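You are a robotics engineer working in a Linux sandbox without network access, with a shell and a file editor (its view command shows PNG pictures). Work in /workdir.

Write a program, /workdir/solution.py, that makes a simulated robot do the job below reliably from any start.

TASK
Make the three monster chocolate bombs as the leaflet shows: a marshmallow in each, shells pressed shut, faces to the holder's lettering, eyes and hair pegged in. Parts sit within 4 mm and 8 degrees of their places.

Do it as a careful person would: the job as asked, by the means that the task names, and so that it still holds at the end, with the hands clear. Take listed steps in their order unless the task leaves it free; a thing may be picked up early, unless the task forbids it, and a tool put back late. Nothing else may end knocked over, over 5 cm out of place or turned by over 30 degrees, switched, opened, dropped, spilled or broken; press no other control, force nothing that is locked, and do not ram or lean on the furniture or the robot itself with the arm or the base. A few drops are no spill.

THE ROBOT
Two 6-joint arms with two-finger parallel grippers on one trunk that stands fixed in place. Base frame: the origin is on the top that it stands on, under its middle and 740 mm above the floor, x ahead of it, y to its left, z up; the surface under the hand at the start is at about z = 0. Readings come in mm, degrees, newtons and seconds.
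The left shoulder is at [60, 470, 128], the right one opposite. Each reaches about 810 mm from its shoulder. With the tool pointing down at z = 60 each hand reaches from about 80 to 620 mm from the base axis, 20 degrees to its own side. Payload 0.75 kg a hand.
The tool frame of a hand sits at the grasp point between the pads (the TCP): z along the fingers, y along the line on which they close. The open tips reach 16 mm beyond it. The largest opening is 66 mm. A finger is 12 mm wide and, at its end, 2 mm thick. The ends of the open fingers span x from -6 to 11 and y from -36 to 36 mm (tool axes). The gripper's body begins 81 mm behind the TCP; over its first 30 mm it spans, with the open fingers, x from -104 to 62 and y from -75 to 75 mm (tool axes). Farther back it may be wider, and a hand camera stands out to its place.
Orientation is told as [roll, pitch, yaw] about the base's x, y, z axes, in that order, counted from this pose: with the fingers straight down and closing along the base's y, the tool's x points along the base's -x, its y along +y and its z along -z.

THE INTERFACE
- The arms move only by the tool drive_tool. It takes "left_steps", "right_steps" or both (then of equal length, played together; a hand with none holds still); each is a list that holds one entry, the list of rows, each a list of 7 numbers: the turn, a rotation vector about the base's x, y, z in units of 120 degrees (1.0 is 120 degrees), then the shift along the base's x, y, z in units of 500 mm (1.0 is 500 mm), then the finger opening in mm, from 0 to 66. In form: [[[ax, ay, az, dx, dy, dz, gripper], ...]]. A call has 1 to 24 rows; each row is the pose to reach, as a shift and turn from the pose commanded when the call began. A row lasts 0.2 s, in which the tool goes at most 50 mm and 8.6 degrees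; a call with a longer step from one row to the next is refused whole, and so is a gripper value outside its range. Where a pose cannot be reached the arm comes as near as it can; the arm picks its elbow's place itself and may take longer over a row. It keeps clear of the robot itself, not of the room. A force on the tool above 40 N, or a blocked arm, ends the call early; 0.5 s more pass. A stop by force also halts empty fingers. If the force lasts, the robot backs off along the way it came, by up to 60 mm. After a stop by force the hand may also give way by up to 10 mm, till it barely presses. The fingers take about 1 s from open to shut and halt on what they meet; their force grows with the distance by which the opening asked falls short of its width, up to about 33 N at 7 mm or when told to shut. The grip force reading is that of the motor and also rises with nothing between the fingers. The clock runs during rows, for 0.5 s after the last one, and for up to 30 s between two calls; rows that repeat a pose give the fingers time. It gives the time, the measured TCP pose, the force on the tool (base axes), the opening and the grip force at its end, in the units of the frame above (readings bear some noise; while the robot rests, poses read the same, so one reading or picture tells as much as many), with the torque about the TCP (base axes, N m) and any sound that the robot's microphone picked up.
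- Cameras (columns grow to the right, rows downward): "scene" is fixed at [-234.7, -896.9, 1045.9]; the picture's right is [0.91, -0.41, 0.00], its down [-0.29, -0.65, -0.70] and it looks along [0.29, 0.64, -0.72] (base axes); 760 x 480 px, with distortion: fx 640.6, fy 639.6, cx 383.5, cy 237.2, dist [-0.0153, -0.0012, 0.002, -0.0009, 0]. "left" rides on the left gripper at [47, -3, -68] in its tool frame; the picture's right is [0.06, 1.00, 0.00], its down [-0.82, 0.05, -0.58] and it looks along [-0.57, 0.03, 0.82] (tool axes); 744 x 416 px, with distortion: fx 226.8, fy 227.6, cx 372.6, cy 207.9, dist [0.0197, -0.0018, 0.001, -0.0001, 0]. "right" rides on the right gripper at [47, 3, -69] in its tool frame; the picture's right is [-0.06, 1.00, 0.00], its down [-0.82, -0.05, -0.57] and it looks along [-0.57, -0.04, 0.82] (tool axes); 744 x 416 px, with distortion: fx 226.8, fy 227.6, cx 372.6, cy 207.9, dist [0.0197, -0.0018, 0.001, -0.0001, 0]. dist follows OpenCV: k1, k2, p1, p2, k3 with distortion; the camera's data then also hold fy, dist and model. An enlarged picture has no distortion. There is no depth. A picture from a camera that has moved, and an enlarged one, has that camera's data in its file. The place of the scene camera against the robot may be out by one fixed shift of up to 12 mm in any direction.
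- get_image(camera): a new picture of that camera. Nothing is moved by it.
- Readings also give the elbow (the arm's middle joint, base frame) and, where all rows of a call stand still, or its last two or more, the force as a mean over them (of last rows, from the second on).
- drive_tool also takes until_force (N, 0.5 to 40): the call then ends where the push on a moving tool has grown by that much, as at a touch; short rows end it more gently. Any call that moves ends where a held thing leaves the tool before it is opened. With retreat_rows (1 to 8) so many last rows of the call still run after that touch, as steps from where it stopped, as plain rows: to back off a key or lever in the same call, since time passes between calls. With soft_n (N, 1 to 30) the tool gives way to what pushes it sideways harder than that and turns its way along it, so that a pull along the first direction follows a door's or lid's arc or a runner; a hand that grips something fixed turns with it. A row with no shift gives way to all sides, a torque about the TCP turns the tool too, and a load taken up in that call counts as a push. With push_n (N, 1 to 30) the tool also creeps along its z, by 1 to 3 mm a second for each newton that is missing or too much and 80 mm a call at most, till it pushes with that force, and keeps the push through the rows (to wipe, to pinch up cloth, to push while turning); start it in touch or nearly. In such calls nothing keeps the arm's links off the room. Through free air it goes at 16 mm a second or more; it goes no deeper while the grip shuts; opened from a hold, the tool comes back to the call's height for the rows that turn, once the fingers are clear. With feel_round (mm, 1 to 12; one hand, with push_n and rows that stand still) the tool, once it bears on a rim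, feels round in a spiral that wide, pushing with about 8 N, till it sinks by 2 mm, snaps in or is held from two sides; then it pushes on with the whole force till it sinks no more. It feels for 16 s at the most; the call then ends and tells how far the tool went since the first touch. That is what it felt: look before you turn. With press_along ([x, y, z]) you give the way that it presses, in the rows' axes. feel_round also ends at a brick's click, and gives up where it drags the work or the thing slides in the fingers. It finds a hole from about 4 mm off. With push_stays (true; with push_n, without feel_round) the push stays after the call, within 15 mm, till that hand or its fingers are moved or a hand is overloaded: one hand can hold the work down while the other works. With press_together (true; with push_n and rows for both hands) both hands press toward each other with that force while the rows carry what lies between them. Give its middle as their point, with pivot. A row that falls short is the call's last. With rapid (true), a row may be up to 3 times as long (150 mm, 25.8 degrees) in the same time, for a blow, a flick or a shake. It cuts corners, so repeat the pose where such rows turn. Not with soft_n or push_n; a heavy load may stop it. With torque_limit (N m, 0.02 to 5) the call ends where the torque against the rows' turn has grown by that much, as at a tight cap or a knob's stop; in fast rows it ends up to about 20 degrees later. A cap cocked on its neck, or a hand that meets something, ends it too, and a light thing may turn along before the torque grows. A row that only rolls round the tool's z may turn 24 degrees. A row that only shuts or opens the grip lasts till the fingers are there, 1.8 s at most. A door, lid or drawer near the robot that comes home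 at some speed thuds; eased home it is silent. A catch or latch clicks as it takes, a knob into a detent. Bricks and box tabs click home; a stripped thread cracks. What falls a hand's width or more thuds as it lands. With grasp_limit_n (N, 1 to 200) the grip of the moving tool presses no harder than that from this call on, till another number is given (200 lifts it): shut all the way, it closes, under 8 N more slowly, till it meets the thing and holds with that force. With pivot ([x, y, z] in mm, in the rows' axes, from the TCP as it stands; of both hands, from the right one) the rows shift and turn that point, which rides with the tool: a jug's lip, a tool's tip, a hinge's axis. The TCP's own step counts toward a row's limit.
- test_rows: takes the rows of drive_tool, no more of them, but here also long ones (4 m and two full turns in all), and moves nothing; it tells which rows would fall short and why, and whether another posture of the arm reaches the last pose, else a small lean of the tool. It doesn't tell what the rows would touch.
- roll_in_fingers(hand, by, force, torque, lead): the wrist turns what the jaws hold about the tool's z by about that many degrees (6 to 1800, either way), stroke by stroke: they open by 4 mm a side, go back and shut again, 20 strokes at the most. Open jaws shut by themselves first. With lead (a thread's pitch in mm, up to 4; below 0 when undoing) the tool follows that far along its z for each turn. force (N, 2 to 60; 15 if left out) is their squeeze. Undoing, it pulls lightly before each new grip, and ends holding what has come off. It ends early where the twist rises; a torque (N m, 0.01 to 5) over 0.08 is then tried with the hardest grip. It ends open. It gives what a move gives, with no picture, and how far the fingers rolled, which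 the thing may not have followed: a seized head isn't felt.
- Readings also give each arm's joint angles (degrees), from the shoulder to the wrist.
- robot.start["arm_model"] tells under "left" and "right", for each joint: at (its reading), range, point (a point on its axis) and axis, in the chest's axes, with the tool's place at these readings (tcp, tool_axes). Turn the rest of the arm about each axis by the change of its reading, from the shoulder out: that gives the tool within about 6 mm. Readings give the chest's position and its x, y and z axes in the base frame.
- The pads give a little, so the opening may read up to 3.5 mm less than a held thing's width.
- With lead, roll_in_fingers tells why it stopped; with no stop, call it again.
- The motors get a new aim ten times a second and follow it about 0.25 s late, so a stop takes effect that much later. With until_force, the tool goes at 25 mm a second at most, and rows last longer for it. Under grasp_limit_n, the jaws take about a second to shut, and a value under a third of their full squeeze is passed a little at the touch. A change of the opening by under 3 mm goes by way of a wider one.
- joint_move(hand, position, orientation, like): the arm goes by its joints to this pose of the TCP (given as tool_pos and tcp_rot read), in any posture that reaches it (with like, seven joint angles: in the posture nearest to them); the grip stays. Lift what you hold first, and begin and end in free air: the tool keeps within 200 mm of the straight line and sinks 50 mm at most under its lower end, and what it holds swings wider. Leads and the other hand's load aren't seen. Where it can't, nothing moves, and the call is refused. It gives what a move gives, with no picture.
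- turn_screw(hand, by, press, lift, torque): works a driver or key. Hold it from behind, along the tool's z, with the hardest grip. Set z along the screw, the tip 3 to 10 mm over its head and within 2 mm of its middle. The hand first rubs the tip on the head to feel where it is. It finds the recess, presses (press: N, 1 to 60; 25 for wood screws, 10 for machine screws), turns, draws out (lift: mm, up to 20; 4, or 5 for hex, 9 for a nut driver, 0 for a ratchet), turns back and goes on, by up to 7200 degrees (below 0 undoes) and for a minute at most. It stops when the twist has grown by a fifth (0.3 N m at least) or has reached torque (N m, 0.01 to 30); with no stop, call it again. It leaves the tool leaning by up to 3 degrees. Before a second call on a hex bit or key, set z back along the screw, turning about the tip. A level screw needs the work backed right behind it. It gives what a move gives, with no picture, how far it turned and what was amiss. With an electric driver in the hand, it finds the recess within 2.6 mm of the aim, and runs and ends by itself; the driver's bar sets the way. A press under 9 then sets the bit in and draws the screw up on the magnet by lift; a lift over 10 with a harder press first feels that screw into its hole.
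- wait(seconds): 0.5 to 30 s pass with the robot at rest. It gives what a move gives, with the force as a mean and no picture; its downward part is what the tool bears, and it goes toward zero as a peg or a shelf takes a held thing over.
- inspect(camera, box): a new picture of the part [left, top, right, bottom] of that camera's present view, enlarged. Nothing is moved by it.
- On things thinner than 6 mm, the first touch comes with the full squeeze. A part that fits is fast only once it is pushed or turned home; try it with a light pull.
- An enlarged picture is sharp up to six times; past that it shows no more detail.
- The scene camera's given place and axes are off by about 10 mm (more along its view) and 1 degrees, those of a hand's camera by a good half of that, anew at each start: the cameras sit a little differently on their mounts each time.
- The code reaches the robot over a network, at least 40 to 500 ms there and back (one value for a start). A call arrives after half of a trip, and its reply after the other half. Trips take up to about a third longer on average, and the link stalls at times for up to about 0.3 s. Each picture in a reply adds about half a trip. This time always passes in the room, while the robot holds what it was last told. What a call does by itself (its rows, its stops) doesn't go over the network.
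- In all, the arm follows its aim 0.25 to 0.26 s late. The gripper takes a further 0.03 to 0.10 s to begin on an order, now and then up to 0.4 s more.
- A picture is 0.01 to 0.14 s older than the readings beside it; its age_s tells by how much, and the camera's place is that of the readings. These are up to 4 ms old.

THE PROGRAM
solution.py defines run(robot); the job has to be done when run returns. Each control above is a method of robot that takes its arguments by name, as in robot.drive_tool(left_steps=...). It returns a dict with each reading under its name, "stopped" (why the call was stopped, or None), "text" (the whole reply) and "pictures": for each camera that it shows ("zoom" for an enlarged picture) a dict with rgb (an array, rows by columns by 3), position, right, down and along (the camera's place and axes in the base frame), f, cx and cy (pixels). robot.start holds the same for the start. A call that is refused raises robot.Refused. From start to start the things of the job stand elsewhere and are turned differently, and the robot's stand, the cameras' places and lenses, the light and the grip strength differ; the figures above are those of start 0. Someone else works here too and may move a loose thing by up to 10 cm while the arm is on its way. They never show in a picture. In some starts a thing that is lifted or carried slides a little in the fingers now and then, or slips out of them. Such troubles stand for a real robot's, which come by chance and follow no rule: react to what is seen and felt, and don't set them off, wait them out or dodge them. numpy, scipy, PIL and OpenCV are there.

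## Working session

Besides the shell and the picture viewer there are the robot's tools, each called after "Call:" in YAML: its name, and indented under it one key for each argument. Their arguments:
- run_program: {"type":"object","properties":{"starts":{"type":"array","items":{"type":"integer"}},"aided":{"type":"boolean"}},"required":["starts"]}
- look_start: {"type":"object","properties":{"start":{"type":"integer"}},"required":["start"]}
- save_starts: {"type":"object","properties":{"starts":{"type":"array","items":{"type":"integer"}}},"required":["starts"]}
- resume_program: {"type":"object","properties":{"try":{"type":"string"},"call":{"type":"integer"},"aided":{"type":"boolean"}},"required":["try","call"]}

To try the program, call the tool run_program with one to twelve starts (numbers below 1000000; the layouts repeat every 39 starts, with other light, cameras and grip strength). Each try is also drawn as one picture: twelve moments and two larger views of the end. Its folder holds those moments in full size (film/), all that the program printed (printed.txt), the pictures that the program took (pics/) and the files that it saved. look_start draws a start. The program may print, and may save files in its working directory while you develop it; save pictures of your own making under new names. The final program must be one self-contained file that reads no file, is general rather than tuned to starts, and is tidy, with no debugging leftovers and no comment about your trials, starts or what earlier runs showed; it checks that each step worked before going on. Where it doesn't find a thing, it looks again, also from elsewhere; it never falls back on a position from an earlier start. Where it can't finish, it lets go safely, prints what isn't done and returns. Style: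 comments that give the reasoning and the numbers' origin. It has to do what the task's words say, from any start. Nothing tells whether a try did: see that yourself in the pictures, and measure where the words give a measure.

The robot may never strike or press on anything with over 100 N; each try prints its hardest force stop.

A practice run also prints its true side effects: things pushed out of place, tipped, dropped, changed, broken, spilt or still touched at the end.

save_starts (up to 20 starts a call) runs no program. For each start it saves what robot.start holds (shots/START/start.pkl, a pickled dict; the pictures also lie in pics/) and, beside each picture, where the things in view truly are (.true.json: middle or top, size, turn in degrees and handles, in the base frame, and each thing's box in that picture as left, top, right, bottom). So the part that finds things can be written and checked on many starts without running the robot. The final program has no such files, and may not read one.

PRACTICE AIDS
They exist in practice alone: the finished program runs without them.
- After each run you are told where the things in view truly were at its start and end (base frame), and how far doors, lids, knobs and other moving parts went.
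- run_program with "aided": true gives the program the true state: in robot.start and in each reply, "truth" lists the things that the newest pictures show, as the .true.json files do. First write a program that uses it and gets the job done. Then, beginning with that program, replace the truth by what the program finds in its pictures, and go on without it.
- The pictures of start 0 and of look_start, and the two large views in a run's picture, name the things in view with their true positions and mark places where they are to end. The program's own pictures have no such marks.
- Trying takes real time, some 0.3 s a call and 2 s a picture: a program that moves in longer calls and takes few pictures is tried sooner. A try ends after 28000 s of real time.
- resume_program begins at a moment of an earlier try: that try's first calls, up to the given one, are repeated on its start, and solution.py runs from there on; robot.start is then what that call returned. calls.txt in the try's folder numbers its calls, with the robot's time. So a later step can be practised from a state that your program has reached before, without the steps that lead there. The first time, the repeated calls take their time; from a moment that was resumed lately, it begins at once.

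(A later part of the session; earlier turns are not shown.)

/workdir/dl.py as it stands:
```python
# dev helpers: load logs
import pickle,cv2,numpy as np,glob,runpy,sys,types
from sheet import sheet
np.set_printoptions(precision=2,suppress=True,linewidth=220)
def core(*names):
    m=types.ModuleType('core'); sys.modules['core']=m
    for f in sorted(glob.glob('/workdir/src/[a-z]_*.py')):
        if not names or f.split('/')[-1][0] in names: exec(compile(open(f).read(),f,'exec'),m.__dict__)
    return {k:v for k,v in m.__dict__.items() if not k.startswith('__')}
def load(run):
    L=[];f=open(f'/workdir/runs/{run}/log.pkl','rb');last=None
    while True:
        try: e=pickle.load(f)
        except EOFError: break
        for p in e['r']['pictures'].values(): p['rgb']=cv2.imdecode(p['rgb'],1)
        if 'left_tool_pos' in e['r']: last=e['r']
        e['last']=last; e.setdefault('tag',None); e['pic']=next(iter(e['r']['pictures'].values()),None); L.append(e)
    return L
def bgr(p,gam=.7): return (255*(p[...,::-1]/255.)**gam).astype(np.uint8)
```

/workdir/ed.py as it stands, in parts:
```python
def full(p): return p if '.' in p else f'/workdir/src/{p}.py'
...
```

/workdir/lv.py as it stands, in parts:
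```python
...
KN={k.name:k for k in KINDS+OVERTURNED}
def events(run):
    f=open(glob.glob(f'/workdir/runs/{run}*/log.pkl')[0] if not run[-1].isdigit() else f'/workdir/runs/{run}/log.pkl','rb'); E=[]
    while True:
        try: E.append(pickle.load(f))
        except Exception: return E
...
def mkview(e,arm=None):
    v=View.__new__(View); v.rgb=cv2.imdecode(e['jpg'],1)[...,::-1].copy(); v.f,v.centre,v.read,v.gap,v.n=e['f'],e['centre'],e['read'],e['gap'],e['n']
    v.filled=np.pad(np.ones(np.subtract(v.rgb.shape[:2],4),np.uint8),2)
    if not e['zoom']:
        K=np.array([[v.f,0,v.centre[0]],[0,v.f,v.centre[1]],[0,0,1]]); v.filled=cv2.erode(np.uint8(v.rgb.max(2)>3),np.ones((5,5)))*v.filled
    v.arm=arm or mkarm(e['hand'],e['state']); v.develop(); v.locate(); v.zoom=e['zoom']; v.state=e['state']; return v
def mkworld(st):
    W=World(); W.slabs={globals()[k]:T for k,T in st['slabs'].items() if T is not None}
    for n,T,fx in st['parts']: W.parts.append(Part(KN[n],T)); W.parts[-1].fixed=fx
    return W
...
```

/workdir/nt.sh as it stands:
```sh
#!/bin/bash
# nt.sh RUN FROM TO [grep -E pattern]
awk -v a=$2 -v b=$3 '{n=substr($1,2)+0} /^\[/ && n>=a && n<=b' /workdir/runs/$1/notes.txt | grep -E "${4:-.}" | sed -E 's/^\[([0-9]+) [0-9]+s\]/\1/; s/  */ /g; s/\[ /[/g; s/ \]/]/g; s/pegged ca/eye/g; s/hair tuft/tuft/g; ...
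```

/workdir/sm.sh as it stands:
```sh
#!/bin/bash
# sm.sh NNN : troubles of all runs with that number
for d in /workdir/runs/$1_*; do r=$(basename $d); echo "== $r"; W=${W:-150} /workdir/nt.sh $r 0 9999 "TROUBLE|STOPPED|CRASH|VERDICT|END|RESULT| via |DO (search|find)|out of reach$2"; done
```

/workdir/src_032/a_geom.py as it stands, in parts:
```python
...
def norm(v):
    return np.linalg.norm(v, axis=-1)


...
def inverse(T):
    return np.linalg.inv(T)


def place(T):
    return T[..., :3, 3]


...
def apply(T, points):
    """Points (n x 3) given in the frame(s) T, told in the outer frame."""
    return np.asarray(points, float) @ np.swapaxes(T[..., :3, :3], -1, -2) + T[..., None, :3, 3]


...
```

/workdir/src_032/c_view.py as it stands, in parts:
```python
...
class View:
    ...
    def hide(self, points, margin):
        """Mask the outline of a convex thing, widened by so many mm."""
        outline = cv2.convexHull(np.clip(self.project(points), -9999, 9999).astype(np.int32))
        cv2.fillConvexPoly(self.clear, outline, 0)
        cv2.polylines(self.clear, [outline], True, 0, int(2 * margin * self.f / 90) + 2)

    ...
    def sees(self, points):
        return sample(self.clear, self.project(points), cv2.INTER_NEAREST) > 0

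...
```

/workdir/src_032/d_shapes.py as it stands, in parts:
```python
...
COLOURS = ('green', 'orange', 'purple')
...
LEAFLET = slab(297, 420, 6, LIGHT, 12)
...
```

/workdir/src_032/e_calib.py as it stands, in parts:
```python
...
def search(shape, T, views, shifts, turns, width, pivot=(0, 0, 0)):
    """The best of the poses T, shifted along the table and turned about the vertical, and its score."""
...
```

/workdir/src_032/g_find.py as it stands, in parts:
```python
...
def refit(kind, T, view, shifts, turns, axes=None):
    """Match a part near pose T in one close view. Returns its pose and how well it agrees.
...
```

Call:
run_program:
  starts: [60,62,63,66,69,73,74,76]
  aided: true

```text
start 60: the program ran to its end; ended at 643 s after 363 calls; force stops 0; side effects: none; picture: runs/033_start60/film.png
truly, at the start (base frame, mm): case holder middle [290.0, 8.0, 26.0], turned -90.0 degrees; green bottom shell middle [314.0, 185.0, 24.0], turned 88.0 degrees; large marshmallow middle [156.0, -149.0, 22.0], turned 72.0 degrees; pegged candy eye middle [457.0, -44.0, 21.0], turned 4.0 degrees; pegged candy eye middle [187.0, -268.0, 21.0], turned -123.0 degrees; hair tuft middle [374.0, 82.0, 24.0], turned -89.0 degrees; orange bottom shell middle [177.0, 178.0, 24.0], turned 174.0 degrees; large marshmallow middle [390.0, 31.0, 22.0], turned -20.0 degrees; pegged candy eye middle [356.0, -196.0, 21.0], turned 107.0 degrees; pegged candy eye middle [439.0, -356.0, 21.0], turned -79.0 degrees; hair tuft middle [197.0, 10.0, 24.0], turned 108.0 degrees; purple bottom shell middle [145.0, -89.0, 24.0], turned 6.0 degrees; large marshmallow middle [354.0, -310.0, 22.0], turned -47.0 degrees; pegged candy eye middle [268.0, -379.0,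 21.0], turned 152.0 degrees; pegged candy eye middle [260.0, -314.0, 21.0], turned 29.0 degrees; hair tuft middle [343.0, -348.0, 24.0], turned 159.0 degrees
truly, at the end (base frame, mm): case holder middle [290.0, 8.0, 26.0], turned -90.0 degrees; green bottom shell middle [290.0, 94.0, 38.0], turned 89.0 degrees; pegged candy eye middle [457.0, -44.0, 21.0], turned 4.0 degrees; pegged candy eye middle [187.0, -268.0, 21.0], turned -123.0 degrees; hair tuft middle [374.0, 82.0, 24.0], turned -89.0 degrees; orange bottom shell middle [290.0, 10.0, 38.0], turned 173.0 degrees; large marshmallow middle [291.0, 94.0, 45.0], turned -21.0 degrees; pegged candy eye middle [356.0, -196.0, 21.0], turned 107.0 degrees; pegged candy eye middle [439.0, -356.0, 21.0], turned -79.0 degrees; hair tuft middle [197.0, 10.0, 24.0], turned 108.0 degrees; purple bottom shell middle [292.0, -76.0, 38.0], turned 0.0 degrees; large marshmallow middle [292.0, -77.0, 45.0], turned -48.0 degrees; pegged candy eye middle [268.0, -379.0, 21.0], turned 152.0 degrees; pegged candy eye middle [260.0, -314.0, 21.0], turned 29.0 degrees; hair tuft middle [393.0, -353.0, 24.0], turned 9.0 degrees; green face shell middle [290.0, 94.0, 60.0], turned -92.0 degrees
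CRASH op
    assert not goal.kind.pegged, 'enough'
           ^^^^^^^^^^^^^^^^^^^^
AssertionError: enough

VERDICT off (232.5, 'eye') tilt 0 yaws [62, 62, 64] unseen 0 troubles 0

start 62: the program ran to its end; ended at 707 s after 469 calls; force stops 0; side effects: none; picture: runs/033_start62/film.png
truly, at the start (base frame, mm): case holder middle [290.0, 8.0, 26.0], turned -90.0 degrees; green bottom shell middle [263.0, 229.0, 24.0], turned 35.0 degrees; large marshmallow middle [434.0, -225.0, 22.0], turned 89.0 degrees; pegged candy eye middle [459.0, -307.0, 21.0], turned 97.0 degrees; pegged candy eye middle [207.0, -165.0, 21.0], turned -162.0 degrees; hair tuft middle [493.0, -284.0, 12.0], turned -179.0 degrees; orange bottom shell middle [458.0, 290.0, 24.0], turned -42.0 degrees; large marshmallow middle [371.0, 69.0, 22.0], turned 0.0 degrees; pegged candy eye middle [410.0, -91.0, 21.0], turned -63.0 degrees; pegged candy eye middle [187.0, -37.0, 21.0], turned -33.0 degrees; hair tuft middle [367.0, -100.0, 24.0], turned -29.0 degrees; purple bottom shell middle [183.0, 142.0, 24.0], turned -25.0 degrees; large marshmallow middle [439.0, -347.0, 22.0], turned 155.0 degrees; pegged candy eye middle [149.0, -292.0, 21.0], turned -41.0 degrees; pegged candy eye middle [247.0, -157.0, 21.0], turned 73.0 degrees; hair tuft middle [242.0, -354.0, 24.0], turned -180.0 degrees
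truly, at the end (base frame, mm): case holder middle [290.0, 8.0, 26.0], turned -90.0 degrees; green bottom shell middle [290.0, 95.0, 38.0], turned 32.0 degrees; pegged candy eye middle [459.0, -307.0, 21.0], turned 97.0 degrees; pegged candy eye middle [207.0, -165.0, 21.0], turned -162.0 degrees; hair tuft middle [493.0, -284.0, 12.0], turned -179.0 degrees; orange bottom shell middle [289.0, 10.0, 38.0], turned -37.0 degrees; pegged candy eye middle [410.0, -91.0, 21.0], turned -63.0 degrees; pegged candy eye middle [187.0, -37.0, 21.0], turned -33.0 degrees; hair tuft middle [369.0, -32.0, 24.0], turned 26.0 degrees; purple bottom shell middle [291.0, -77.0, 38.0], turned 30.0 degrees; large marshmallow middle [291.0, -78.0, 45.0], turned 155.0 degrees; pegged candy eye middle [149.0, -292.0, 21.0], turned -41.0 degrees; pegged candy eye middle [247.0, -157.0, 21.0], turned 73.0 degrees; hair tuft middle [242.0, -354.0, 24.0], turned -180.0 degrees; green face shell middle [290.0, 95.0, 60.0], turned -90.0 degrees; orange face shell middle [289.0, 10.0, 60.0], turned -90.0 degrees
CRASH op
    assert not goal.kind.pegged, 'enough'
           ^^^^^^^^^^^^^^^^^^^^
AssertionError: enough

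VERDICT off (180.1, 'eye') tilt 180 yaws [1, 1, 23] unseen 0 troubles 0

start 63: the program ran to its end; ended at 667 s after 397 calls; force stops 0; side effects: none; picture: runs/033_start63/film.png
truly, at the start (base frame, mm): case holder middle [295.0, -13.0, 26.0], turned 11.0 degrees; green bottom shell middle [275.0, 241.0, 24.0], turned -114.0 degrees; large marshmallow middle [305.0, -322.0, 22.0], turned -174.0 degrees; pegged candy eye middle [137.0, 32.0, 21.0], turned -10.0 degrees; pegged candy eye middle [187.0, -311.0, 21.0], turned 114.0 degrees; hair tuft middle [191.0, -142.0, 24.0], turned 67.0 degrees; orange bottom shell middle [461.0, 259.0, 24.0], turned -92.0 degrees; large marshmallow middle [480.0, -307.0, 10.0], turned -150.0 degrees; pegged candy eye middle [449.0, -186.0, 21.0], turned -125.0 degrees; pegged candy eye middle [463.0, -346.0, 21.0], turned 5.0 degrees; hair tuft middle [357.0, -312.0, 24.0], turned 51.0 degrees; purple bottom shell middle [183.0, 148.0, 24.0], turned -123.0 degrees; large marshmallow middle [118.0, -190.0, 10.0], turned -19.0 degrees; pegged candy eye middle [144.0, -255.0, 21.0], turned -12.0 degrees; pegged candy eye middle [220.0, -359.0, 21.0], turned 173.0 degrees; hair tuft middle [190.0, -108.0, 24.0], turned -81.0 degrees
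truly, at the end (base frame, mm): case holder middle [295.0, -13.0, 26.0], turned 11.0 degrees; green bottom shell middle [211.0, -29.0, 38.0], turned -113.0 degrees; pegged candy eye middle [137.0, 32.0, 21.0], turned -10.0 degrees; pegged candy eye middle [187.0, -311.0, 21.0], turned 114.0 degrees; hair tuft middle [191.0, -142.0, 24.0], turned 67.0 degrees; orange bottom shell middle [294.0, -13.0, 38.0], turned -88.0 degrees; hair tuft middle [357.0, -312.0, 24.0], turned 51.0 degrees; purple bottom shell middle [378.0, 5.0, 38.0], turned 176.0 degrees; large marshmallow middle [378.0, 4.0, 45.0], turned -109.0 degrees; pegged candy eye middle [144.0, -255.0, 21.0], turned -12.0 degrees; pegged candy eye middle [220.0, -359.0, 21.0], turned 173.0 degrees; hair tuft middle [190.0, -108.0, 24.0], turned -81.0 degrees; green face shell middle [211.0, -29.0, 60.0], turned 7.0 degrees; orange face shell middle [294.0, -13.0, 60.0], turned 10.0 degrees; purple face shell middle [378.0, 5.0, 60.0], turned 11.0 degrees; bomb board middle [300.0, 8.0, 13.0], turned -90.0 degrees
CRASH op
    assert not goal.kind.pegged, 'enough'
           ^^^^^^^^^^^^^^^^^^^^
AssertionError: enough

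VERDICT off (259.8, 'eye') tilt 0 yaws [-85, -85, -85] unseen 0 troubles 0

start 66: the program ran to its end; ended at 631 s after 392 calls; force stops 0; side effects: none; picture: runs/033_start66/film.png
truly, at the start (base frame, mm): case holder middle [290.0, 8.0, 26.0], turned -90.0 degrees; green bottom shell middle [392.0, 50.0, 24.0], turned 122.0 degrees; large marshmallow middle [293.0, -346.0, 22.0], turned -103.0 degrees; pegged candy eye middle [126.0, 8.0, 9.0], turned 81.0 degrees; pegged candy eye middle [217.0, -118.0, 21.0], turned -150.0 degrees; hair tuft middle [432.0, -185.0, 24.0], turned 95.0 degrees; orange bottom shell middle [328.0, 280.0, 24.0], turned -100.0 degrees; large marshmallow middle [180.0, -43.0, 22.0], turned 88.0 degrees; pegged candy eye middle [124.0, -157.0, 9.0], turned -16.0 degrees; pegged candy eye middle [340.0, -448.0, 7.0], turned -150.0 degrees; hair tuft middle [148.0, -225.0, 24.0], turned -132.0 degrees; purple bottom shell middle [149.0, 182.0, 24.0], turned -91.0 degrees; large marshmallow middle [433.0, -362.0, 22.0], turned -161.0 degrees; pegged candy eye middle [155.0, -105.0, 21.0], turned 130.0 degrees; pegged candy eye middle [450.0, -256.0, 21.0], turned 169.0 degrees; hair tuft middle [379.0, -33.0, 24.0], turned -87.0 degrees
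truly, at the end (base frame, mm): case holder middle [290.0, 8.0, 26.0], turned -90.0 degrees; green bottom shell middle [291.0, 93.0, 38.0], turned 124.0 degrees; pegged candy eye middle [126.0, 8.0, 9.0], turned 81.0 degrees; pegged candy eye middle [217.0, -118.0, 21.0], turned -150.0 degrees; hair tuft middle [432.0, -185.0, 24.0], turned 95.0 degrees; orange bottom shell middle [290.0, 9.0, 38.0], turned -102.0 degrees; large marshmallow middle [291.0, 93.0, 45.0], turned 91.0 degrees; pegged candy eye middle [124.0, -157.0, 9.0], turned -16.0 degrees; pegged candy eye middle [340.0, -448.0, 7.0], turned -150.0 degrees; hair tuft middle [148.0, -225.0, 24.0], turned -132.0 degrees; purple bottom shell middle [291.0, -77.0, 38.0], turned -58.0 degrees; large marshmallow middle [290.0, -78.0, 45.0], turned -156.0 degrees; pegged candy eye middle [155.0, -105.0, 21.0], turned 130.0 degrees; hair tuft middle [379.0, -33.0, 24.0], turned -87.0 degrees; green face shell middle [291.0, 93.0, 60.0], turned -90.0 degrees; orange face shell middle [290.0, 9.0, 60.0], turned -90.0 degrees
CRASH op
    assert not goal.kind.pegged, 'enough'
           ^^^^^^^^^^^^^^^^^^^^
AssertionError: enough

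VERDICT off (198.0, 'eye') tilt 0 yaws [-5, 14, 14] unseen 0 troubles 1

start 69: the program ran to its end; ended at 646 s after 388 calls; force stops 0; side effects: none; picture: runs/033_start69/film.png
truly, at the start (base frame, mm): case holder middle [290.0, 8.0, 26.0], turned -90.0 degrees; green bottom shell middle [162.0, 58.0, 24.0], turned 97.0 degrees; large marshmallow middle [423.0, -148.0, 22.0], turned -17.0 degrees; pegged candy eye middle [158.0, -82.0, 21.0], turned 150.0 degrees; pegged candy eye middle [403.0, 22.0, 21.0], turned -62.0 degrees; hair tuft middle [460.0, -321.0, 24.0], turned 70.0 degrees; orange bottom shell middle [401.0, 315.0, 24.0], turned -75.0 degrees; large marshmallow middle [350.0, -149.0, 22.0], turned -149.0 degrees; pegged candy eye middle [360.0, -202.0, 21.0], turned -36.0 degrees; pegged candy eye middle [418.0, 121.0, 21.0], turned 69.0 degrees; hair tuft middle [441.0, 27.0, 24.0], turned -24.0 degrees; purple bottom shell middle [142.0, 168.0, 24.0], turned -67.0 degrees; large marshmallow middle [482.0, -272.0, 10.0], turned -25.0 degrees; pegged candy eye middle [207.0, -54.0, 21.0], turned -168.0 degrees; pegged candy eye middle [383.0, -390.0, 9.0], turned 142.0 degrees; green face shell middle [299.0, 408.0, 26.0], turned 131.0 degrees
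truly, at the end (base frame, mm): case holder middle [290.0, 8.0, 26.0], turned -90.0 degrees; green bottom shell middle [289.0, 93.0, 38.0], turned 121.0 degrees; pegged candy eye middle [158.0, -82.0, 21.0], turned 150.0 degrees; pegged candy eye middle [403.0, 22.0, 21.0], turned -62.0 degrees; hair tuft middle [460.0, -321.0, 24.0], turned 70.0 degrees; orange bottom shell middle [290.0, 9.0, 38.0], turned -72.0 degrees; pegged candy eye middle [360.0, -202.0, 21.0], turned -36.0 degrees; hair tuft middle [441.0, 27.0, 24.0], turned -24.0 degrees; purple bottom shell middle [289.0, -79.0, 38.0], turned -66.0 degrees; pegged candy eye middle [207.0, -54.0, 21.0], turned -168.0 degrees; pegged candy eye middle [383.0, -390.0, 9.0], turned 142.0 degrees; hair tuft middle [215.0, -331.0, 24.0], turned 104.0 degrees; green face shell middle [289.0, 93.0, 60.0], turned -89.0 degrees; orange face shell middle [290.0, 9.0, 60.0], turned -85.0 degrees; purple face shell middle [289.0, -79.0, 60.0], turned -90.0 degrees; bomb board middle [300.0, 8.0, 13.0], turned -90.0 degrees
CRASH op
    assert not goal.kind.pegged, 'enough'
           ^^^^^^^^^^^^^^^^^^^^
AssertionError: enough

VERDICT off (181.8, 'tuft') tilt 0 yaws [4, 10, 10] unseen 0 troubles 1

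start 73: the program ran to its end; ended at 604 s after 404 calls; force stops 0; side effects: none; picture: runs/033_start73/film.png
truly, at the start (base frame, mm): case holder middle [290.0, 8.0, 26.0], turned -90.0 degrees; green bottom shell middle [272.0, 222.0, 24.0], turned 101.0 degrees; large marshmallow middle [168.0, -227.0, 22.0], turned 18.0 degrees; pegged candy eye middle [179.0, -281.0, 21.0], turned -41.0 degrees; pegged candy eye middle [350.0, -237.0, 21.0], turned -143.0 degrees; hair tuft middle [425.0, -159.0, 24.0], turned -58.0 degrees; orange bottom shell middle [138.0, 82.0, 24.0], turned -169.0 degrees; large marshmallow middle [415.0, -63.0, 22.0], turned 90.0 degrees; pegged candy eye middle [397.0, -340.0, 21.0], turned 37.0 degrees; pegged candy eye middle [354.0, -379.0, 21.0], turned 35.0 degrees; hair tuft middle [461.0, -238.0, 24.0], turned -81.0 degrees; purple bottom shell middle [145.0, -23.0, 24.0], turned 91.0 degrees; large marshmallow middle [153.0, -150.0, 22.0], turned 57.0 degrees; pegged candy eye middle [396.0, -243.0, 21.0], turned -179.0 degrees; pegged candy eye middle [182.0, -349.0, 21.0], turned 128.0 degrees; hair tuft middle [260.0, -332.0, 24.0], turned 19.0 degrees
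truly, at the end (base frame, mm): case holder middle [290.0, 8.0, 26.0], turned -90.0 degrees; green bottom shell middle [290.0, 93.0, 38.0], turned 97.0 degrees; large marshmallow middle [291.0, -75.0, 45.0], turned 16.0 degrees; pegged candy eye middle [179.0, -281.0, 21.0], turned -41.0 degrees; pegged candy eye middle [350.0, -237.0, 21.0], turned -143.0 degrees; hair tuft middle [425.0, -159.0, 24.0], turned -58.0 degrees; orange bottom shell middle [289.0, 9.0, 38.0], turned -166.0 degrees; large marshmallow middle [289.0, 93.0, 45.0], turned 93.0 degrees; pegged candy eye middle [397.0, -340.0, 21.0], turned 37.0 degrees; pegged candy eye middle [354.0, -379.0, 21.0], turned 35.0 degrees; hair tuft middle [461.0, -238.0, 24.0], turned -81.0 degrees; purple bottom shell middle [292.0, -77.0, 38.0], turned 90.0 degrees; pegged candy eye middle [396.0, -243.0, 21.0], turned -179.0 degrees; pegged candy eye middle [182.0, -349.0, 21.0], turned 128.0 degrees; hair tuft middle [260.0, -332.0, 24.0], turned 19.0 degrees; green face shell middle [290.0, 93.0, 60.0], turned -91.0 degrees
CRASH op
    assert not goal.kind.pegged, 'enough'
           ^^^^^^^^^^^^^^^^^^^^
AssertionError: enough

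VERDICT off (350.2, 'eye') tilt 0 yaws [23, 23, 23] unseen 0 troubles 1

start 74: the program ran to its end; ended at 735 s after 380 calls; force stops 0; side effects: none; picture: runs/033_start74/film.png
truly, at the start (base frame, mm): case holder middle [290.0, 8.0, 26.0], turned -90.0 degrees; green bottom shell middle [187.0, 56.0, 24.0], turned 14.0 degrees; large marshmallow middle [359.0, -202.0, 22.0], turned -145.0 degrees; pegged candy eye middle [119.0, -23.0, 9.0], turned 89.0 degrees; pegged candy eye middle [330.0, -157.0, 21.0], turned 21.0 degrees; hair tuft middle [285.0, -310.0, 24.0], turned 134.0 degrees; orange bottom shell middle [404.0, 142.0, 24.0], turned -156.0 degrees; large marshmallow middle [377.0, 78.0, 22.0], turned -92.0 degrees; pegged candy eye middle [485.0, -331.0, 9.0], turned -169.0 degrees; pegged candy eye middle [217.0, -349.0, 21.0], turned 17.0 degrees; hair tuft middle [403.0, -123.0, 24.0], turned -53.0 degrees; purple bottom shell middle [105.0, 243.0, 12.0], turned 169.0 degrees; large marshmallow middle [203.0, -152.0, 22.0], turned 126.0 degrees; pegged candy eye middle [352.0, -332.0, 21.0], turned 85.0 degrees; pegged candy eye middle [391.0, -7.0, 21.0], turned -138.0 degrees; hair tuft middle [418.0, -45.0, 24.0], turned -176.0 degrees
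truly, at the end (base frame, mm): case holder middle [290.0, 8.0, 26.0], turned -90.0 degrees; green bottom shell middle [288.0, 93.0, 38.0], turned 15.0 degrees; large marshmallow middle [290.0, -75.0, 45.0], turned -145.0 degrees; pegged candy eye middle [119.0, -23.0, 9.0], turned 89.0 degrees; pegged candy eye middle [330.0, -157.0, 21.0], turned 21.0 degrees; hair tuft middle [285.0, -310.0, 24.0], turned 134.0 degrees; orange bottom shell middle [289.0, 10.0, 38.0], turned -156.0 degrees; pegged candy eye middle [485.0, -331.0, 9.0], turned -169.0 degrees; pegged candy eye middle [159.0, -319.0, 21.0], turned 108.0 degrees; hair tuft middle [403.0, -123.0, 24.0], turned -53.0 degrees; purple bottom shell middle [289.0, -76.0, 38.0], turned -157.0 degrees; pegged candy eye middle [352.0, -332.0, 21.0], turned 85.0 degrees; pegged candy eye middle [391.0, -7.0, 21.0], turned -138.0 degrees; hair tuft middle [418.0, -45.0, 24.0], turned -176.0 degrees; green face shell middle [288.0, 93.0, 60.0], turned -88.0 degrees; orange face shell middle [289.0, 10.0, 60.0], turned -88.0 degrees
CRASH op
    assert not goal.kind.pegged, 'enough'
           ^^^^^^^^^^^^^^^^^^^^
AssertionError: enough

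VERDICT off (188.3, 'tuft') tilt 0 yaws [-27, -27, 12] unseen 0 troubles 0

start 76: the program ran to its end; ended at 618 s after 394 calls; force stops 0; side effects: none; picture: runs/033_start76/film.png
truly, at the start (base frame, mm): case holder middle [240.0, 8.0, 26.0], turned -90.0 degrees; green bottom shell middle [89.0, -81.0, 24.0], turned -152.0 degrees; large marshmallow middle [392.0, 8.0, 22.0], turned 108.0 degrees; pegged candy eye middle [263.0, -149.0, 21.0], turned 149.0 degrees; pegged candy eye middle [318.0, -16.0, 21.0], turned 134.0 degrees; orange bottom shell middle [362.0, 134.0, 24.0], turned -56.0 degrees; large marshmallow middle [404.0, -109.0, 22.0], turned 157.0 degrees; pegged candy eye middle [327.0, -337.0, 21.0], turned -79.0 degrees; pegged candy eye middle [245.0, -333.0, 21.0], turned 145.0 degrees; hair tuft middle [429.0, -237.0, 12.0], turned 179.0 degrees; purple bottom shell middle [89.0, 144.0, 24.0], turned -67.0 degrees; pegged candy eye middle [153.0, -38.0, 21.0], turned -9.0 degrees; pegged candy eye middle [159.0, -117.0, 21.0], turned -111.0 degrees; hair tuft middle [270.0, -377.0, 24.0], turned 30.0 degrees; orange face shell middle [345.0, 330.0, 29.0], turned -178.0 degrees; purple face shell middle [118.0, 50.0, 29.0], turned -139.0 degrees
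truly, at the end (base frame, mm): case holder middle [240.0, 8.0, 26.0], turned -90.0 degrees; green bottom shell middle [239.0, 92.0, 38.0], turned -158.0 degrees; large marshmallow middle [240.0, 91.0, 45.0], turned 105.0 degrees; pegged candy eye middle [263.0, -149.0, 21.0], turned 149.0 degrees; pegged candy eye middle [318.0, -16.0, 21.0], turned 134.0 degrees; orange bottom shell middle [239.0, 9.0, 38.0], turned -55.0 degrees; pegged candy eye middle [327.0, -337.0, 21.0], turned -79.0 degrees; pegged candy eye middle [245.0, -333.0, 21.0], turned 145.0 degrees; hair tuft middle [429.0, -237.0, 12.0], turned 179.0 degrees; purple bottom shell middle [239.0, -77.0, 38.0], turned 67.0 degrees; large marshmallow middle [240.0, -77.0, 45.0], turned -9.0 degrees; pegged candy eye middle [153.0, -38.0, 21.0], turned -9.0 degrees; pegged candy eye middle [159.0, -117.0, 21.0], turned -111.0 degrees; hair tuft middle [270.0, -377.0, 24.0], turned 30.0 degrees; green face shell middle [239.0, 92.0, 60.0], turned -92.0 degrees; orange face shell middle [239.0, 9.0, 60.0], turned -82.0 degrees
CRASH op
    assert not goal.kind.pegged, 'enough'
           ^^^^^^^^^^^^^^^^^^^^
AssertionError: enough

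VERDICT off (380.2, 'tuft') tilt 0 yaws [-32, -32, -14] unseen 0 troubles 0
```

```bash
cd /workdir && cat > t79.py <<'E'
import re,glob,sys
for d in sorted(glob.glob(f'runs/{sys.argv[1]}_*')):
    cur=[]; name=None
    def flush():
        if cur: print(d[9:],name,' '.join(cur))
        cur.clear()
    for l in open(d+'/notes.txt'):
        if 'PLAN' in l: flush(); name=l.split()[3][0]; first=None
        if ' bear ' in l and cur: cur.append('|')
        if ' descend ' in l and cur: cur.append(':')
        m=re.search(r' J ([\d.]+) \[(.*?)\]',l)
        if m:
            it={n.split()[1][0] if 'large' not in n else 'm':([float(x) for x in c.split()],t) for n,c,t in re.findall(r'(\w+ \w+)\[(.*?)\]t(\w+)',l[m.end():])}
            if 'b' in it and 'm' in it:
                b,mm=it['b'][0],it['m'][0]; first=first or b
                cur.append('F%d b%d,%d%s m%d,%d%s;'%(float(m[2].split()[2]),b[0]-first[0],b[1]-first[1],'' if it['b'][1]=='0' else 'T'+it['b'][1],mm[0]-b[0],mm[1]-b[1],' f%d'%(it['f'][0][2]-60) if 'f' in it else ''))
    flush()
E
python3 t79.py 033 | cut -c1-330; ./sm.sh 033 | grep "TROUBLE\|END\|=="
```

```text
start60 g F-1 b0,0 m0,0; F2 b0,0 m0,0; F1 b0,0 m0,0; F1 b0,0 m0,0; : F2 b0,0T2 m0,0; F4 b0,0T4 m1,-1; F8 b1,-1T4 m0,0; F4 b1,0T5 m0,-1; | F4 b1,0T5 m0,-1; F1 b1,0 m0,-1; F-2 b1,0 m0,-1; : |
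start60 o F-2 b0,0 m1,0; F-1 b0,0 m1,0; F-1 b0,0 m1,0; F1 b0,0 m1,0; F0 b0,0 m1,0; F0 b0,0 m1,0; F-1 b0,0 m1,0; F0 b0,0 m1,0; : F4 b0,0 m1,1; F2 b0,1 m1,0; F5 b0,1 m1,0; F8 b0,1 m1,0; F3 b0,1 m1,0; | F2 b0,1 m1,0; F0 b0,1 m1,0; F-3 b0,1 m1,0; : |
start60 p F2 b0,0 m0,-1; F2 b0,0 m0,-1; F1 b0,0 m0,-1; F1 b0,0 m0,-1; : F4 b1,0T5 m-1,-1; F5 b1,0T4 m0,-1; F8 b1,0T3 m0,-1; F2 b1,1T3 m0,-1; | F2 b1,1T3 m0,-1; F2 b2,0 m0,-1; F-3 b2,0 m0,-1; : |
start62 g F-1 b0,0 m0,1; F0 b0,0 m0,1; F2 b0,0 m0,1; F2 b0,0 m0,1; : F2 b1,-1T1 m-1,2; F4 b1,0T4 m0,1; F6 b1,0T4 m0,2; F11 b1,0T5 m0,1; F4 b1,0T5 m0,2; | F4 b1,0T5 m0,2; F0 b1,0 m0,2; F-1 b1,0 m0,2; : |
start62 o F0 b0,0 m-1,-2; F2 b0,0 m-1,-2; F1 b0,0 m-1,-2; F2 b0,0 m-1,-2; F0 b0,0 m-1,-2; F2 b1,-2 m-1,-2; F-1 b0,-1 m-1,-2; F1 b1,-2 m-2,-2; : F2 b1,-1 m-2,-2; F1 b0,-1 m-1,-1; F2 b0,0 m-1,-2; | F2 b0,0 m-1,-2; F3 b0,0 m-1,-2; F-3 b0,0 m-1,-2;
start62 p F0 b0,0 m-1,-1; F1 b0,0 m-1,-1; F1 b0,0 m-1,-1; F1 b0,0 m-1,-1; F1 b0,0 m-1,-1; F2 b0,-1T1 m0,-1; : F7 b1,-2 m0,-2; F4 b1,-2 m0,-2; | F2 b1,-2T1 m0,-2; F0 b1,-2 m0,-1; F-2 b1,-2 m0,-1; : |
start63 g F-1 b0,0 m1,0; F2 b0,0 m1,0 f24; F0 b0,0 m1,0 f14; F0 b0,0 m1,0 f8; F0 b0,0 m1,0 f8; F1 b0,0 m1,0 f8; F1 b0,0 m1,0 f8; F1 b0,0 m1,0 f7; : F2 b0,0T1 m1,0 f5; F3 b0,-1T3 m1,1 f5; F8 b1,-1T4 m0,1 f4; F3 b1,-1T4 m0,1 f4; | F3 b1,-1T4 m0,1 f4; F1 b0,-2 m1,1 f1; F-3 b0,-2 m1,1 f1; : |
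start63 o F-1 b0,0 m-2,-1; F0 b0,0 m-2,-1; F1 b0,0 m-2,-1; F2 b0,0 m-2,-1; F-2 b0,0 m-2,-1; F0 b0,0 m-2,-1; F0 b0,0 m-2,-1; : F1 b0,0T1 m-2,-1; F4 b0,0T2 m-2,-1; F4 b0,0T2 m-2,-1; F6 b0,0T2 m-2,-1; F8 b0,0T2 m-2,-1; F3 b0,1T2 m-2,-2; | F1 b0,1T2 m-2,-2; F0 b0,1 m-2,-3; F-3 b0,1 m-2,-3; : |
start63 p F0 b0,0 m0,-1; F0 b0,0 m0,-1; F0 b0,0 m0,-1; F-1 b0,0 m0,-1; F-1 b0,0 m0,-1; F0 b0,0 m0,-1; : F1 b0,0T1 m0,-1; F4 b1,-1 m0,-1; F6 b1,-1 m0,-1; F0 b0,0 m1,-1; | F0 b0,0 m0,-1; F-1 b0,0 m0,-1; F-3 b0,0 m0,-1; : |
start66 g F0 b0,0 m0,0; F0 b0,0 m0,0 f19; F2 b0,0 m0,0 f15; F2 b0,0 m0,0 f10; F0 b0,0 m0,0 f9; : F2 b0,0 m0,0 f7; F5 b0,0 m0,0 f6; F10 b0,0 m1,-1 f6; F5 b0,0 m0,-1 f6; | F3 b0,0 m0,-1 f6; F1 b0,0 m0,0 f1; F-3 b0,0 m0,0 f1; : |
start66 o F1 b0,0 m0,1; F1 b0,0 m0,1; F2 b0,0 m0,1; F1 b0,0 m0,1; F2 b0,0 m0,1; F1 b0,0 m0,1; : F8 b0,0T1 m0,1; F2 b0,0T1 m-1,1; | F1 b-1,1T1 m0,0; F1 b-1,0 m0,0; F-2 b-1,0 m0,0; : |
start66 p F0 b0,0 m-2,-1; F2 b0,0 m-2,-1; F1 b0,0 m-2,-1; F2 b0,0 m-2,-1; F1 b0,0 m-2,-1; : F2 b0,0T1 m-1,-1; F3 b0,0T2 m-2,0; F6 b0,0T6 m0,-1; F1 b0,1T4 m-1,0; | F2 b0,1T4 m-1,0; F2 b0,1 m-1,-1; F-3 b0,1 m-1,-1; : |
start69 g F0 b0,0 m0,-2; F1 b0,0 m0,-2; F2 b0,0 m0,-2; F1 b0,0 m0,-2; F1 b0,0 m0,-2; : F6 b0,0 m0,-2; F7 b0,0T3 m-1,0; F3 b0,0T4 m-2,0; | F3 b0,0T4 m-2,-1; F2 b0,0 m-2,0; F-3 b0,0 m-2,0; : |
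start69 o F-1 b0,0 m0,0; F0 b0,0 m0,0; F1 b0,0 m0,0; F1 b0,0 m0,0; : F2 b0,0 m0,0; F2 b0,0T3 m0,0; F5 b0,0T6 m-1,0; F5 b-1,0T6 m0,1; F12 b-1,0T6 m0,0; F2 b-1,0T6 m0,1; | F2 b-1,0T6 m0,1; F1 b-1,-1 m0,1; F-3 b-1,-1 m0,1; : |
start69 p F-2 b0,0 m-1,-1; F-2 b0,0 m-1,-1; F-1 b0,0 m-1,-1; F1 b0,0 m-1,-1; F1 b0,0 m0,-1; : F0 b-1,-1T4 m1,0; F0 b-1,-1T4 m1,0; F5 b0,-1 m0,0; | F3 b-1,-1 m1,0; F1 b-1,-1 m1,0; F-3 b-1,-1 m1,0;
start73 g F-1 b0,0 m-1,0; F-1 b0,0 m-1,0; F0 b0,0 m-1,0; F1 b0,0 m-1,0; F1 b0,0 m-1,0; : F2 b0,0 m-1,0; F9 b0,-1 m-1,0; F6 b0,-1 m-1,0; | F5 b0,-1 m-1,0; F1 b0,-1 m-1,-1; F-2 b0,-1 m-1,-1; : |
start73 o F-1 b0,0 m0,1; F1 b0,0 m0,1; F1 b0,0 m0,1; F0 b0,0 m0,1; F0 b0,1T1 m0,0; F0 b0,0T2 m1,0; F1 b1,-1T1 m0,0; F2 b1,-1T1 m0,0; : F3 b-1,0T1 m1,0; F3 b-1,0T1 m1,0; F5 b-1,1 m0,-1; | F5 b-1,1 m0,-1; F0 b-1,1 m0,-1; F-2 b-1,1 m0,-1;
start73 p F-2 b0,0 m0,1; F0 b0,0 m0,1; F-1 b0,0 m0,1; F1 b0,0 m0,1; F2 b-1,0T2 m1,0; F2 b0,0T1 m0,0; F2 b1,-1T1 m1,1; F2 b2,0T2 m0,0; F3 b1,0T2 m1,0; : F2 b1,0T2 m1,0; F4 b1,-1T2 m0,1; F6 b1,-1T1 m0,1; F8 b1,-1T1 m0,1; F4 b1,-1T1 m0,1; | F-3 b1,0 m0,1; F-1 b1,0 m0,1; F1 b1,0 m0,1; F0 b1,0 m0,1; F0 b1,0T6 m0,0; : F2 b2,1T8 m-1,0;
start74 g F0 b0,0 m-2,1; F0 b0,0 m-2,1 f17; F0 b0,0 m-2,1 f14; F1 b0,0 m-2,1 f10; F1 b0,0 m-2,1 f9; : F2 b0,0 m-2,1 f6; F8 b0,-1 m-2,1 f6; F6 b0,-1 m-2,1 f6; | F6 b0,-1 m-2,0 f6; F2 b0,-2 m-2,1 f1; F-2 b0,-2 m-2,1 f1; : |
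start74 o F2 b0,0 m1,0; F2 b0,0 m1,0; F2 b0,0 m1,0; F2 b0,0 m1,0; F1 b0,0 m1,0; F2 b0,0T1 m1,1; F0 b-1,1T2 m1,0; F0 b-1,1T2 m1,0; F0 b0,0 m1,1; : F3 b0,1 m1,0; F2 b0,1 m1,0; F3 b0,1 m1,0; F6 b0,1 m1,0; | F4 b0,1 m1,0; F2 b0,1 m1,0; F-3 b0,1 m1,0;
start74 p F2 b0,0 m-1,1; F-1 b0,0 m-1,1; F1 b0,0 m-1,1; F2 b0,0 m-1,1; : F1 b0,0 m-1,1; F3 b0,0T4 m1,1; F8 b0,0T5 m1,2; F5 b0,0T6 m1,1; | F3 b0,-1T6 m1,1; F1 b-1,0 m1,1; F-2 b-1,0 m1,1; : |
start76 g F0 b0,0 m-1,0; F2 b0,0 m-1,0; F1 b0,0 m-1,0; F1 b0,0 m-1,0; F1 b0,0 m-1,0; F0 b0,0 m-1,0; F0 b0,0 m0,-1; : F5 b0,-1T5 m0,-1; F4 b0,0T5 m0,-2; F6 b-1,1T6 m0,-2; F6 b-1,1T6 m-1,-2; | F5 b-1,1T6 m-1,-2; F2 b0,1 m0,-3; F-2 b0,-2 m0,-1; : |
start76 o F-1 b0,0 m0,1; F1 b0,0 m0,1; F0 b0,0 m0,1; F0 b0,0 m0,1; : F2 b0,0T1 m0,2; F3 b0,0T2 m0,2; F9 b0,0T4 m0,2; F2 b0,0T5 m0,2; | F2 b0,0T5 m0,2; F1 b1,0 m0,2; F-3 b1,1 m-1,2; : |
start76 p F1 b0,0 m1,0; F1 b0,0 m1,0; F2 b0,0 m1,0; F0 b0,0 m1,0; F0 b0,0 m1,0; F0 b0,0 m1,0; F0 b0,0 m1,0; : F4 b0,1T5 m1,0; F4 b0,1T5 m1,0; F10 b0,1T5 m1,0; F4 b0,1T5 m1,0; | F4 b0,1T5 m1,0; F0 b0,0 m1,0; F-3 b0,0 m1,0; : |
== 033_start60
324 END 722s real, 44s cpu ['288932']
== 033_start62
431 END 836s real, 72s cpu ['342500']
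== 033_start63
352 END 796s real, 50s cpu ['290568']
== 033_start66
291 TROUBLE stopped in row 7 (left hand): the held thing left the tool; the commanded pose is now the measured one
356 END 728s real, 56s cpu ['290872']
== 033_start69
170 TROUBLE the oB is not in the fingers as it was
352 END 754s real, 47s cpu ['287256']
== 033_start73
175 TROUBLE the pB is no longer where it was
352 END 756s real, 50s cpu ['291264']
== 033_start74
341 END 846s real, 61s cpu ['290584']
== 033_start76
354 END 743s real, 47s cpu ['288628']
```

```bash
cd /workdir && cat > t80.py <<'E'
import re,glob,sys,numpy as np
np.set_printoptions(precision=1,suppress=True,linewidth=200)
def vec(s): return np.array([float(x) for x in s.split()])
R=[]
for d in sorted(sum([glob.glob(f'runs/{a}_*') for a in sys.argv[1:]],[])):
    try: L=open(d+'/notes.txt').read().split('\n')
    except Exception: continue
    st={}
    for l in L:
        if 'PLAN' in l: st=dict(on='marshmallow' in l.split('[')[1] and 'to goal' in l, hand=re.search('(left|right) lean (\d+)',l).groups())
        if not st.get('on'): continue
        if ' hold ' in l: st['hold']=1; st.pop('base0',None); st.pop('fol',None)
        if 'hold' not in st: continue
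        if ' descend ' in l: st['miss']=vec(re.search(r'miss \[(.*?)\]',l)[1]); st['F']=vec(re.search(r'F \[(.*?)\]',l)[1]); st['calls']=l.split()[3]
        if ' follow ' in l: st['fol']=vec(re.findall(r'\[([^\]]*)\]',l)[2]); st['fm']=vec(re.findall(r'\[([^\]]*)\]',l)[1])
        if ' base ' in l:
            b=vec(re.findall(r'\[([^\]]*)\]',l)[2]); bm=vec(re.findall(r'\[([^\]]*)\]',l)[1])
            if 'fol' in st:
                off=(st['fol']-b)[:2]; R.append((*off,*st['miss'],*bm[:2],*st['fm'][:2],*st['F']))
                if np.hypot(*off)>1.7: print(d[5:],l.split()[0],*st['hand'],'off',off,'miss',st['miss'],'F',st['F'],'bowl moved',bm[:3],'mm moved',st['fm'][:3])
                st={}
R=np.array(R); r=np.hypot(R[:,0],R[:,1]); print(len(R),np.percentile(r,[50,75,90,97]),'corr with miss',[round(np.corrcoef(R[:,k],R[:,2+k])[0,1],2) for k in(0,1)],'mean',R[:,:2].mean(0), 'F',[round(np.corrcoef(R[:,k],R[:,9+k])[0,1],2) for k in(0,1)])
for lo,hi in((-9,-1),(-1,0),(0,1),(1,9)):
    m=(R[:,4]>=lo)&(R[:,4]<hi); print(lo,hi,m.sum(),r[m].mean().round(2))
E
python3 t80.py 029 031 032 033
```

```text
029_start19 [249 right 54 off [ 0.5 -2. ] miss [-0.2  1.8 -0.6] F [-1. -1.  2.] bowl moved [-0.3 -0.5  0.3] mm moved [ 0.1 -2.5  0.1]
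029_start22 [224 right 0 off [ 0.6 -2.3] miss [-0.7 -0.5  0.3] F [2. 4. 6.] bowl moved [0.  0.1 0. ] mm moved [ 0.6 -2.2  0.5]
029_start22 [242 right 0 off [-0.6 -2. ] miss [-0.1  0.9 -0. ] F [0. 1. 2.] bowl moved [ 0.2 -0.2 -0.2] mm moved [-0.3 -2.2  1. ]
029_start25 [272 left 15 off [-0.6  2.3] miss [-0.2 -0.4 -0.7] F [1. 0. 2.] bowl moved [-0.1 -0.1  0.9] mm moved [-0.7  2.1 -0.7]
031_start23 [215 right 0 off [-1.5 -1.3] miss [0.3 0.4 0. ] F [-0.  0.  2.] bowl moved [ 0.4 -0.2  0.5] mm moved [-1.1 -1.5  0.1]
031_start27 [263 left 0 off [-2.2  1.7] miss [ 0.3 -0.5 -0.2] F [0. 0. 5.] bowl moved [0.2 0.4 0.2] mm moved [-2.   2.1  0.4]
031_start28 [217 left 15 off [-2.3  1.2] miss [ 0.7 -0.3 -1. ] F [-0.  0.  0.] bowl moved [0.  0.1 0.7] mm moved [-2.3  1.3  0. ]
032_start30 [209 right 22 off [-1.4 -1.6] miss [ 0.   0.5 -0.5] F [1. 1. 2.] bowl moved [ 0.1 -0.2  0.4] mm moved [-1.2 -1.8 -0.5]
032_start35 [201 left 0 off [1.8 0.4] miss [-0.7 -0.5 -0.8] F [ 0. -1.  3.] bowl moved [ 0.1 -0.1 -0.1] mm moved [1.9 0.2 0.5]
032_start41 [237 right 50 off [-1.7  1.6] miss [ 0.8 -0.5 -0.2] F [-3. -7. -0.] bowl moved [ 0.1 -0.1  0.2] mm moved [-1.7  1.4  0.5]
033_start62 [251 right 0 off [-1.2 -1.9] miss [ 0.2 -0.   0.7] F [1. 2. 2.] bowl moved [0.7 1.5 0.2] mm moved [-0.5 -0.4  0.6]
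033_start63 [228 right 0 off [-1.9 -1.6] miss [ 0.1 -0.1  0.9] F [2. 2. 4.] bowl moved [ 0.1 -0.9  0.6] mm moved [-1.8 -2.4  0.6]
033_start66 [252 right 0 off [-1.4 -1.1] miss [ 0.3  1.2 -0.7] F [1. 2. 5.] bowl moved [ 0.2 -0.1  0.3] mm moved [-1.2 -1.2  0.4]
033_start76 [223 right 0 off [-1.5 -2.2] miss [0.1 0.1 0.4] F [0. 0. 4.] bowl moved [-0.6 -1.   0.4] mm moved [-2.1 -3.2  0.5]
99 [0.9 1.4 2.1 2.5] corr with miss [np.float64(-0.48), np.float64(-0.47)] mean [-0.2 -0.1] F [np.float64(0.13), np.float64(-0.11)]
-9 -1 8 0.81
-1 0 39 1.17
0 1 51 1.05
1 9 1 1.06/workdir/t80.py:10: SyntaxWarning: invalid escape sequence '\d'
  if 'PLAN' in l: st=dict(on='marshmallow' in l.split('[')[1] and 'to goal' in l, hand=re.search('(left|right) lean (\d+)',l).groups())
```

```bash
cd /workdir && cat > t81.py <<'E'
from lv import *
out=[]
for d in sorted(glob.glob('runs/03[23]*')):
    E=events(d[5:]); V={e['n']:e for e in E if e['what']=='view'}
    for i,e in enumerate(E):
        if e['what']=='hold' and 'face' in e['kind'] and i+1<len(E) and E[i+1]['what']=='base':
            ve=V[e['view']]; v=mkview(ve); st=ve['state']; W=mkworld(st); k=COLOURS.index(e['kind'].split()[0])
            v.hide(apply(e['pose'],KN[e['kind']].shape.points),1)
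            mm=W.parts[st['seats'][3+k]]; bowl=W.parts[st['seats'][k]]; B=E[i+1]['pose']; mm.pose=B@inverse(bowl.pose)@mm.pose
            before=(mm.centre-place(B))[:2]; seen=v.sees(apply(mm.pose,mm.kind.shape.points)).mean()
            T,a=refit(mm.kind,mm.pose,v,[3,3,1.5],[.7,.7,.01],np.eye(4)); after=(apply(T,[mm.kind.middle])[0]-place(B))[:2]
            tr=ve['truth']; b=[t['centre'] for t in tr if COLOURS[k]+' bottom' in t['name']]; m=[t['centre'] for t in tr if 'marsh' in t['name'] and b and norm(np.subtract(t['centre'],b[0]))<12]
            t=np.subtract(m[0],b[0])[:2] if m else np.full(2,np.nan)
            out.append((seen,a,norm(after-before),norm(before-t),norm(after-t)))
            if a<.85 or norm(after-before)>1.3: print(d[5:],e['view'],'seen %.2f agree %.2f'%(seen,a),before.round(1),after.round(1),t)
out=np.array(out); print(len(out),np.nanpercentile(out,[0,10,50,90,100],axis=0))
E
python3 t81.py
```

```text
033_start66 262 seen 0.91 agree 0.83 [ 0.6 -0.5] [ 0.4 -0.3] [0. 0.]
033_start66 304 seen 0.81 agree 0.75 [-0.2  0.5] [-0.4  1.2] [0. 1.]
49 [[0.18 0.75 0.03 0.14 0.04]
 [0.58 0.88 0.11 0.33 0.29]
 [0.89 0.98 0.24 0.61 0.62]
 [1.   1.   0.46 0.95 0.98]
 [1.   1.   0.85 1.08 1.25]]
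```

```bash
cd /workdir && ls v pics | head -60; ls runs | head -12; ls runs/001* | head -30
```

```text
pics:

v:
fr_007_start36_left.npy
fr_007_start36_right.npy
fr_007_start5_left.npy
fr_007_start5_right.npy
s1.png
s2.png
s3.png
002_start1
004_start9
005_start9
006_start2
007_start36
007_start5
008_start9
009_start9
010_start9
011_start20
012_start20
013_start0ls: cannot access 'runs/001*': No such file or directory
```

```bash
cd /workdir && ls runs/002_start1 runs/002_start1/pics | head -30; ls runs/032_start28 runs/032_start28/film; du -sh runs; df -h /workdir | tail -1; python3 - <<'E'
import cv2,glob
f=sorted(glob.glob('/workdir/runs/032_start28/film/*'))[0]; im=cv2.imread(f); print(f,im.shape)
E
```

```text
runs/002_start1:
pics

runs/002_start1/pics:
000_scene.png
runs/032_start28:
calls.txt
film
film.png
log.pkl
notes.txt
pics
printed.txt
solution.py

runs/032_start28/film:
00_0s.png
01_37s.png
02_87s.png
03_136s.png
04_196s.png
05_315s.png
06_437s.png
07_671s.png
08_788s.png
09_932s.png
10_1150s.png
11_1221s.png
5.2G	runs
/dev/vda        252G  6.8G   75G   9% /
/workdir/runs/032_start28/film/00_0s.png (400, 640, 3)
```

```bash
cd /workdir && python3 - <<'E'
from lv import *
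E=events('032_start28'); W=mkworld([e for e in E if e['what']=='plan'][0]['state']); T=W.slabs[LEAFLET]
best=[]
u,v=np.meshgrid(np.linspace(210,-210,1260),np.linspace(148.5,-148.5,891)); P=apply(T,np.c_[v.ravel(),u.ravel(),np.zeros(u.size)])
for e in E:
    if e['what']=='view' and not e['zoom'] and e['n']<80:
        e['state']=[x for x in E if x['what']=='plan'][0]['state']; vw=mkview(e); best.append((vw.sees(P[::97]).mean(),e['n']))
print(sorted(best)[-3:])
im=cv2.imread(sorted(glob.glob('shots/28/pics/*scene.png')+glob.glob('runs/032_start28/pics/000_scene.png'))[0]); print(im.shape)
cv2.imwrite('v/s1.png',cv2.resize(im[70:280,130:400],None,fx=4,fy=4,interpolation=cv2.INTER_CUBIC))
E
```

```text
[(np.float64(0.7630896837739761), 50), (np.float64(0.7632624848799032), 48), (np.float64(0.8486262312078797), 25)]
(480, 760, 3)
```

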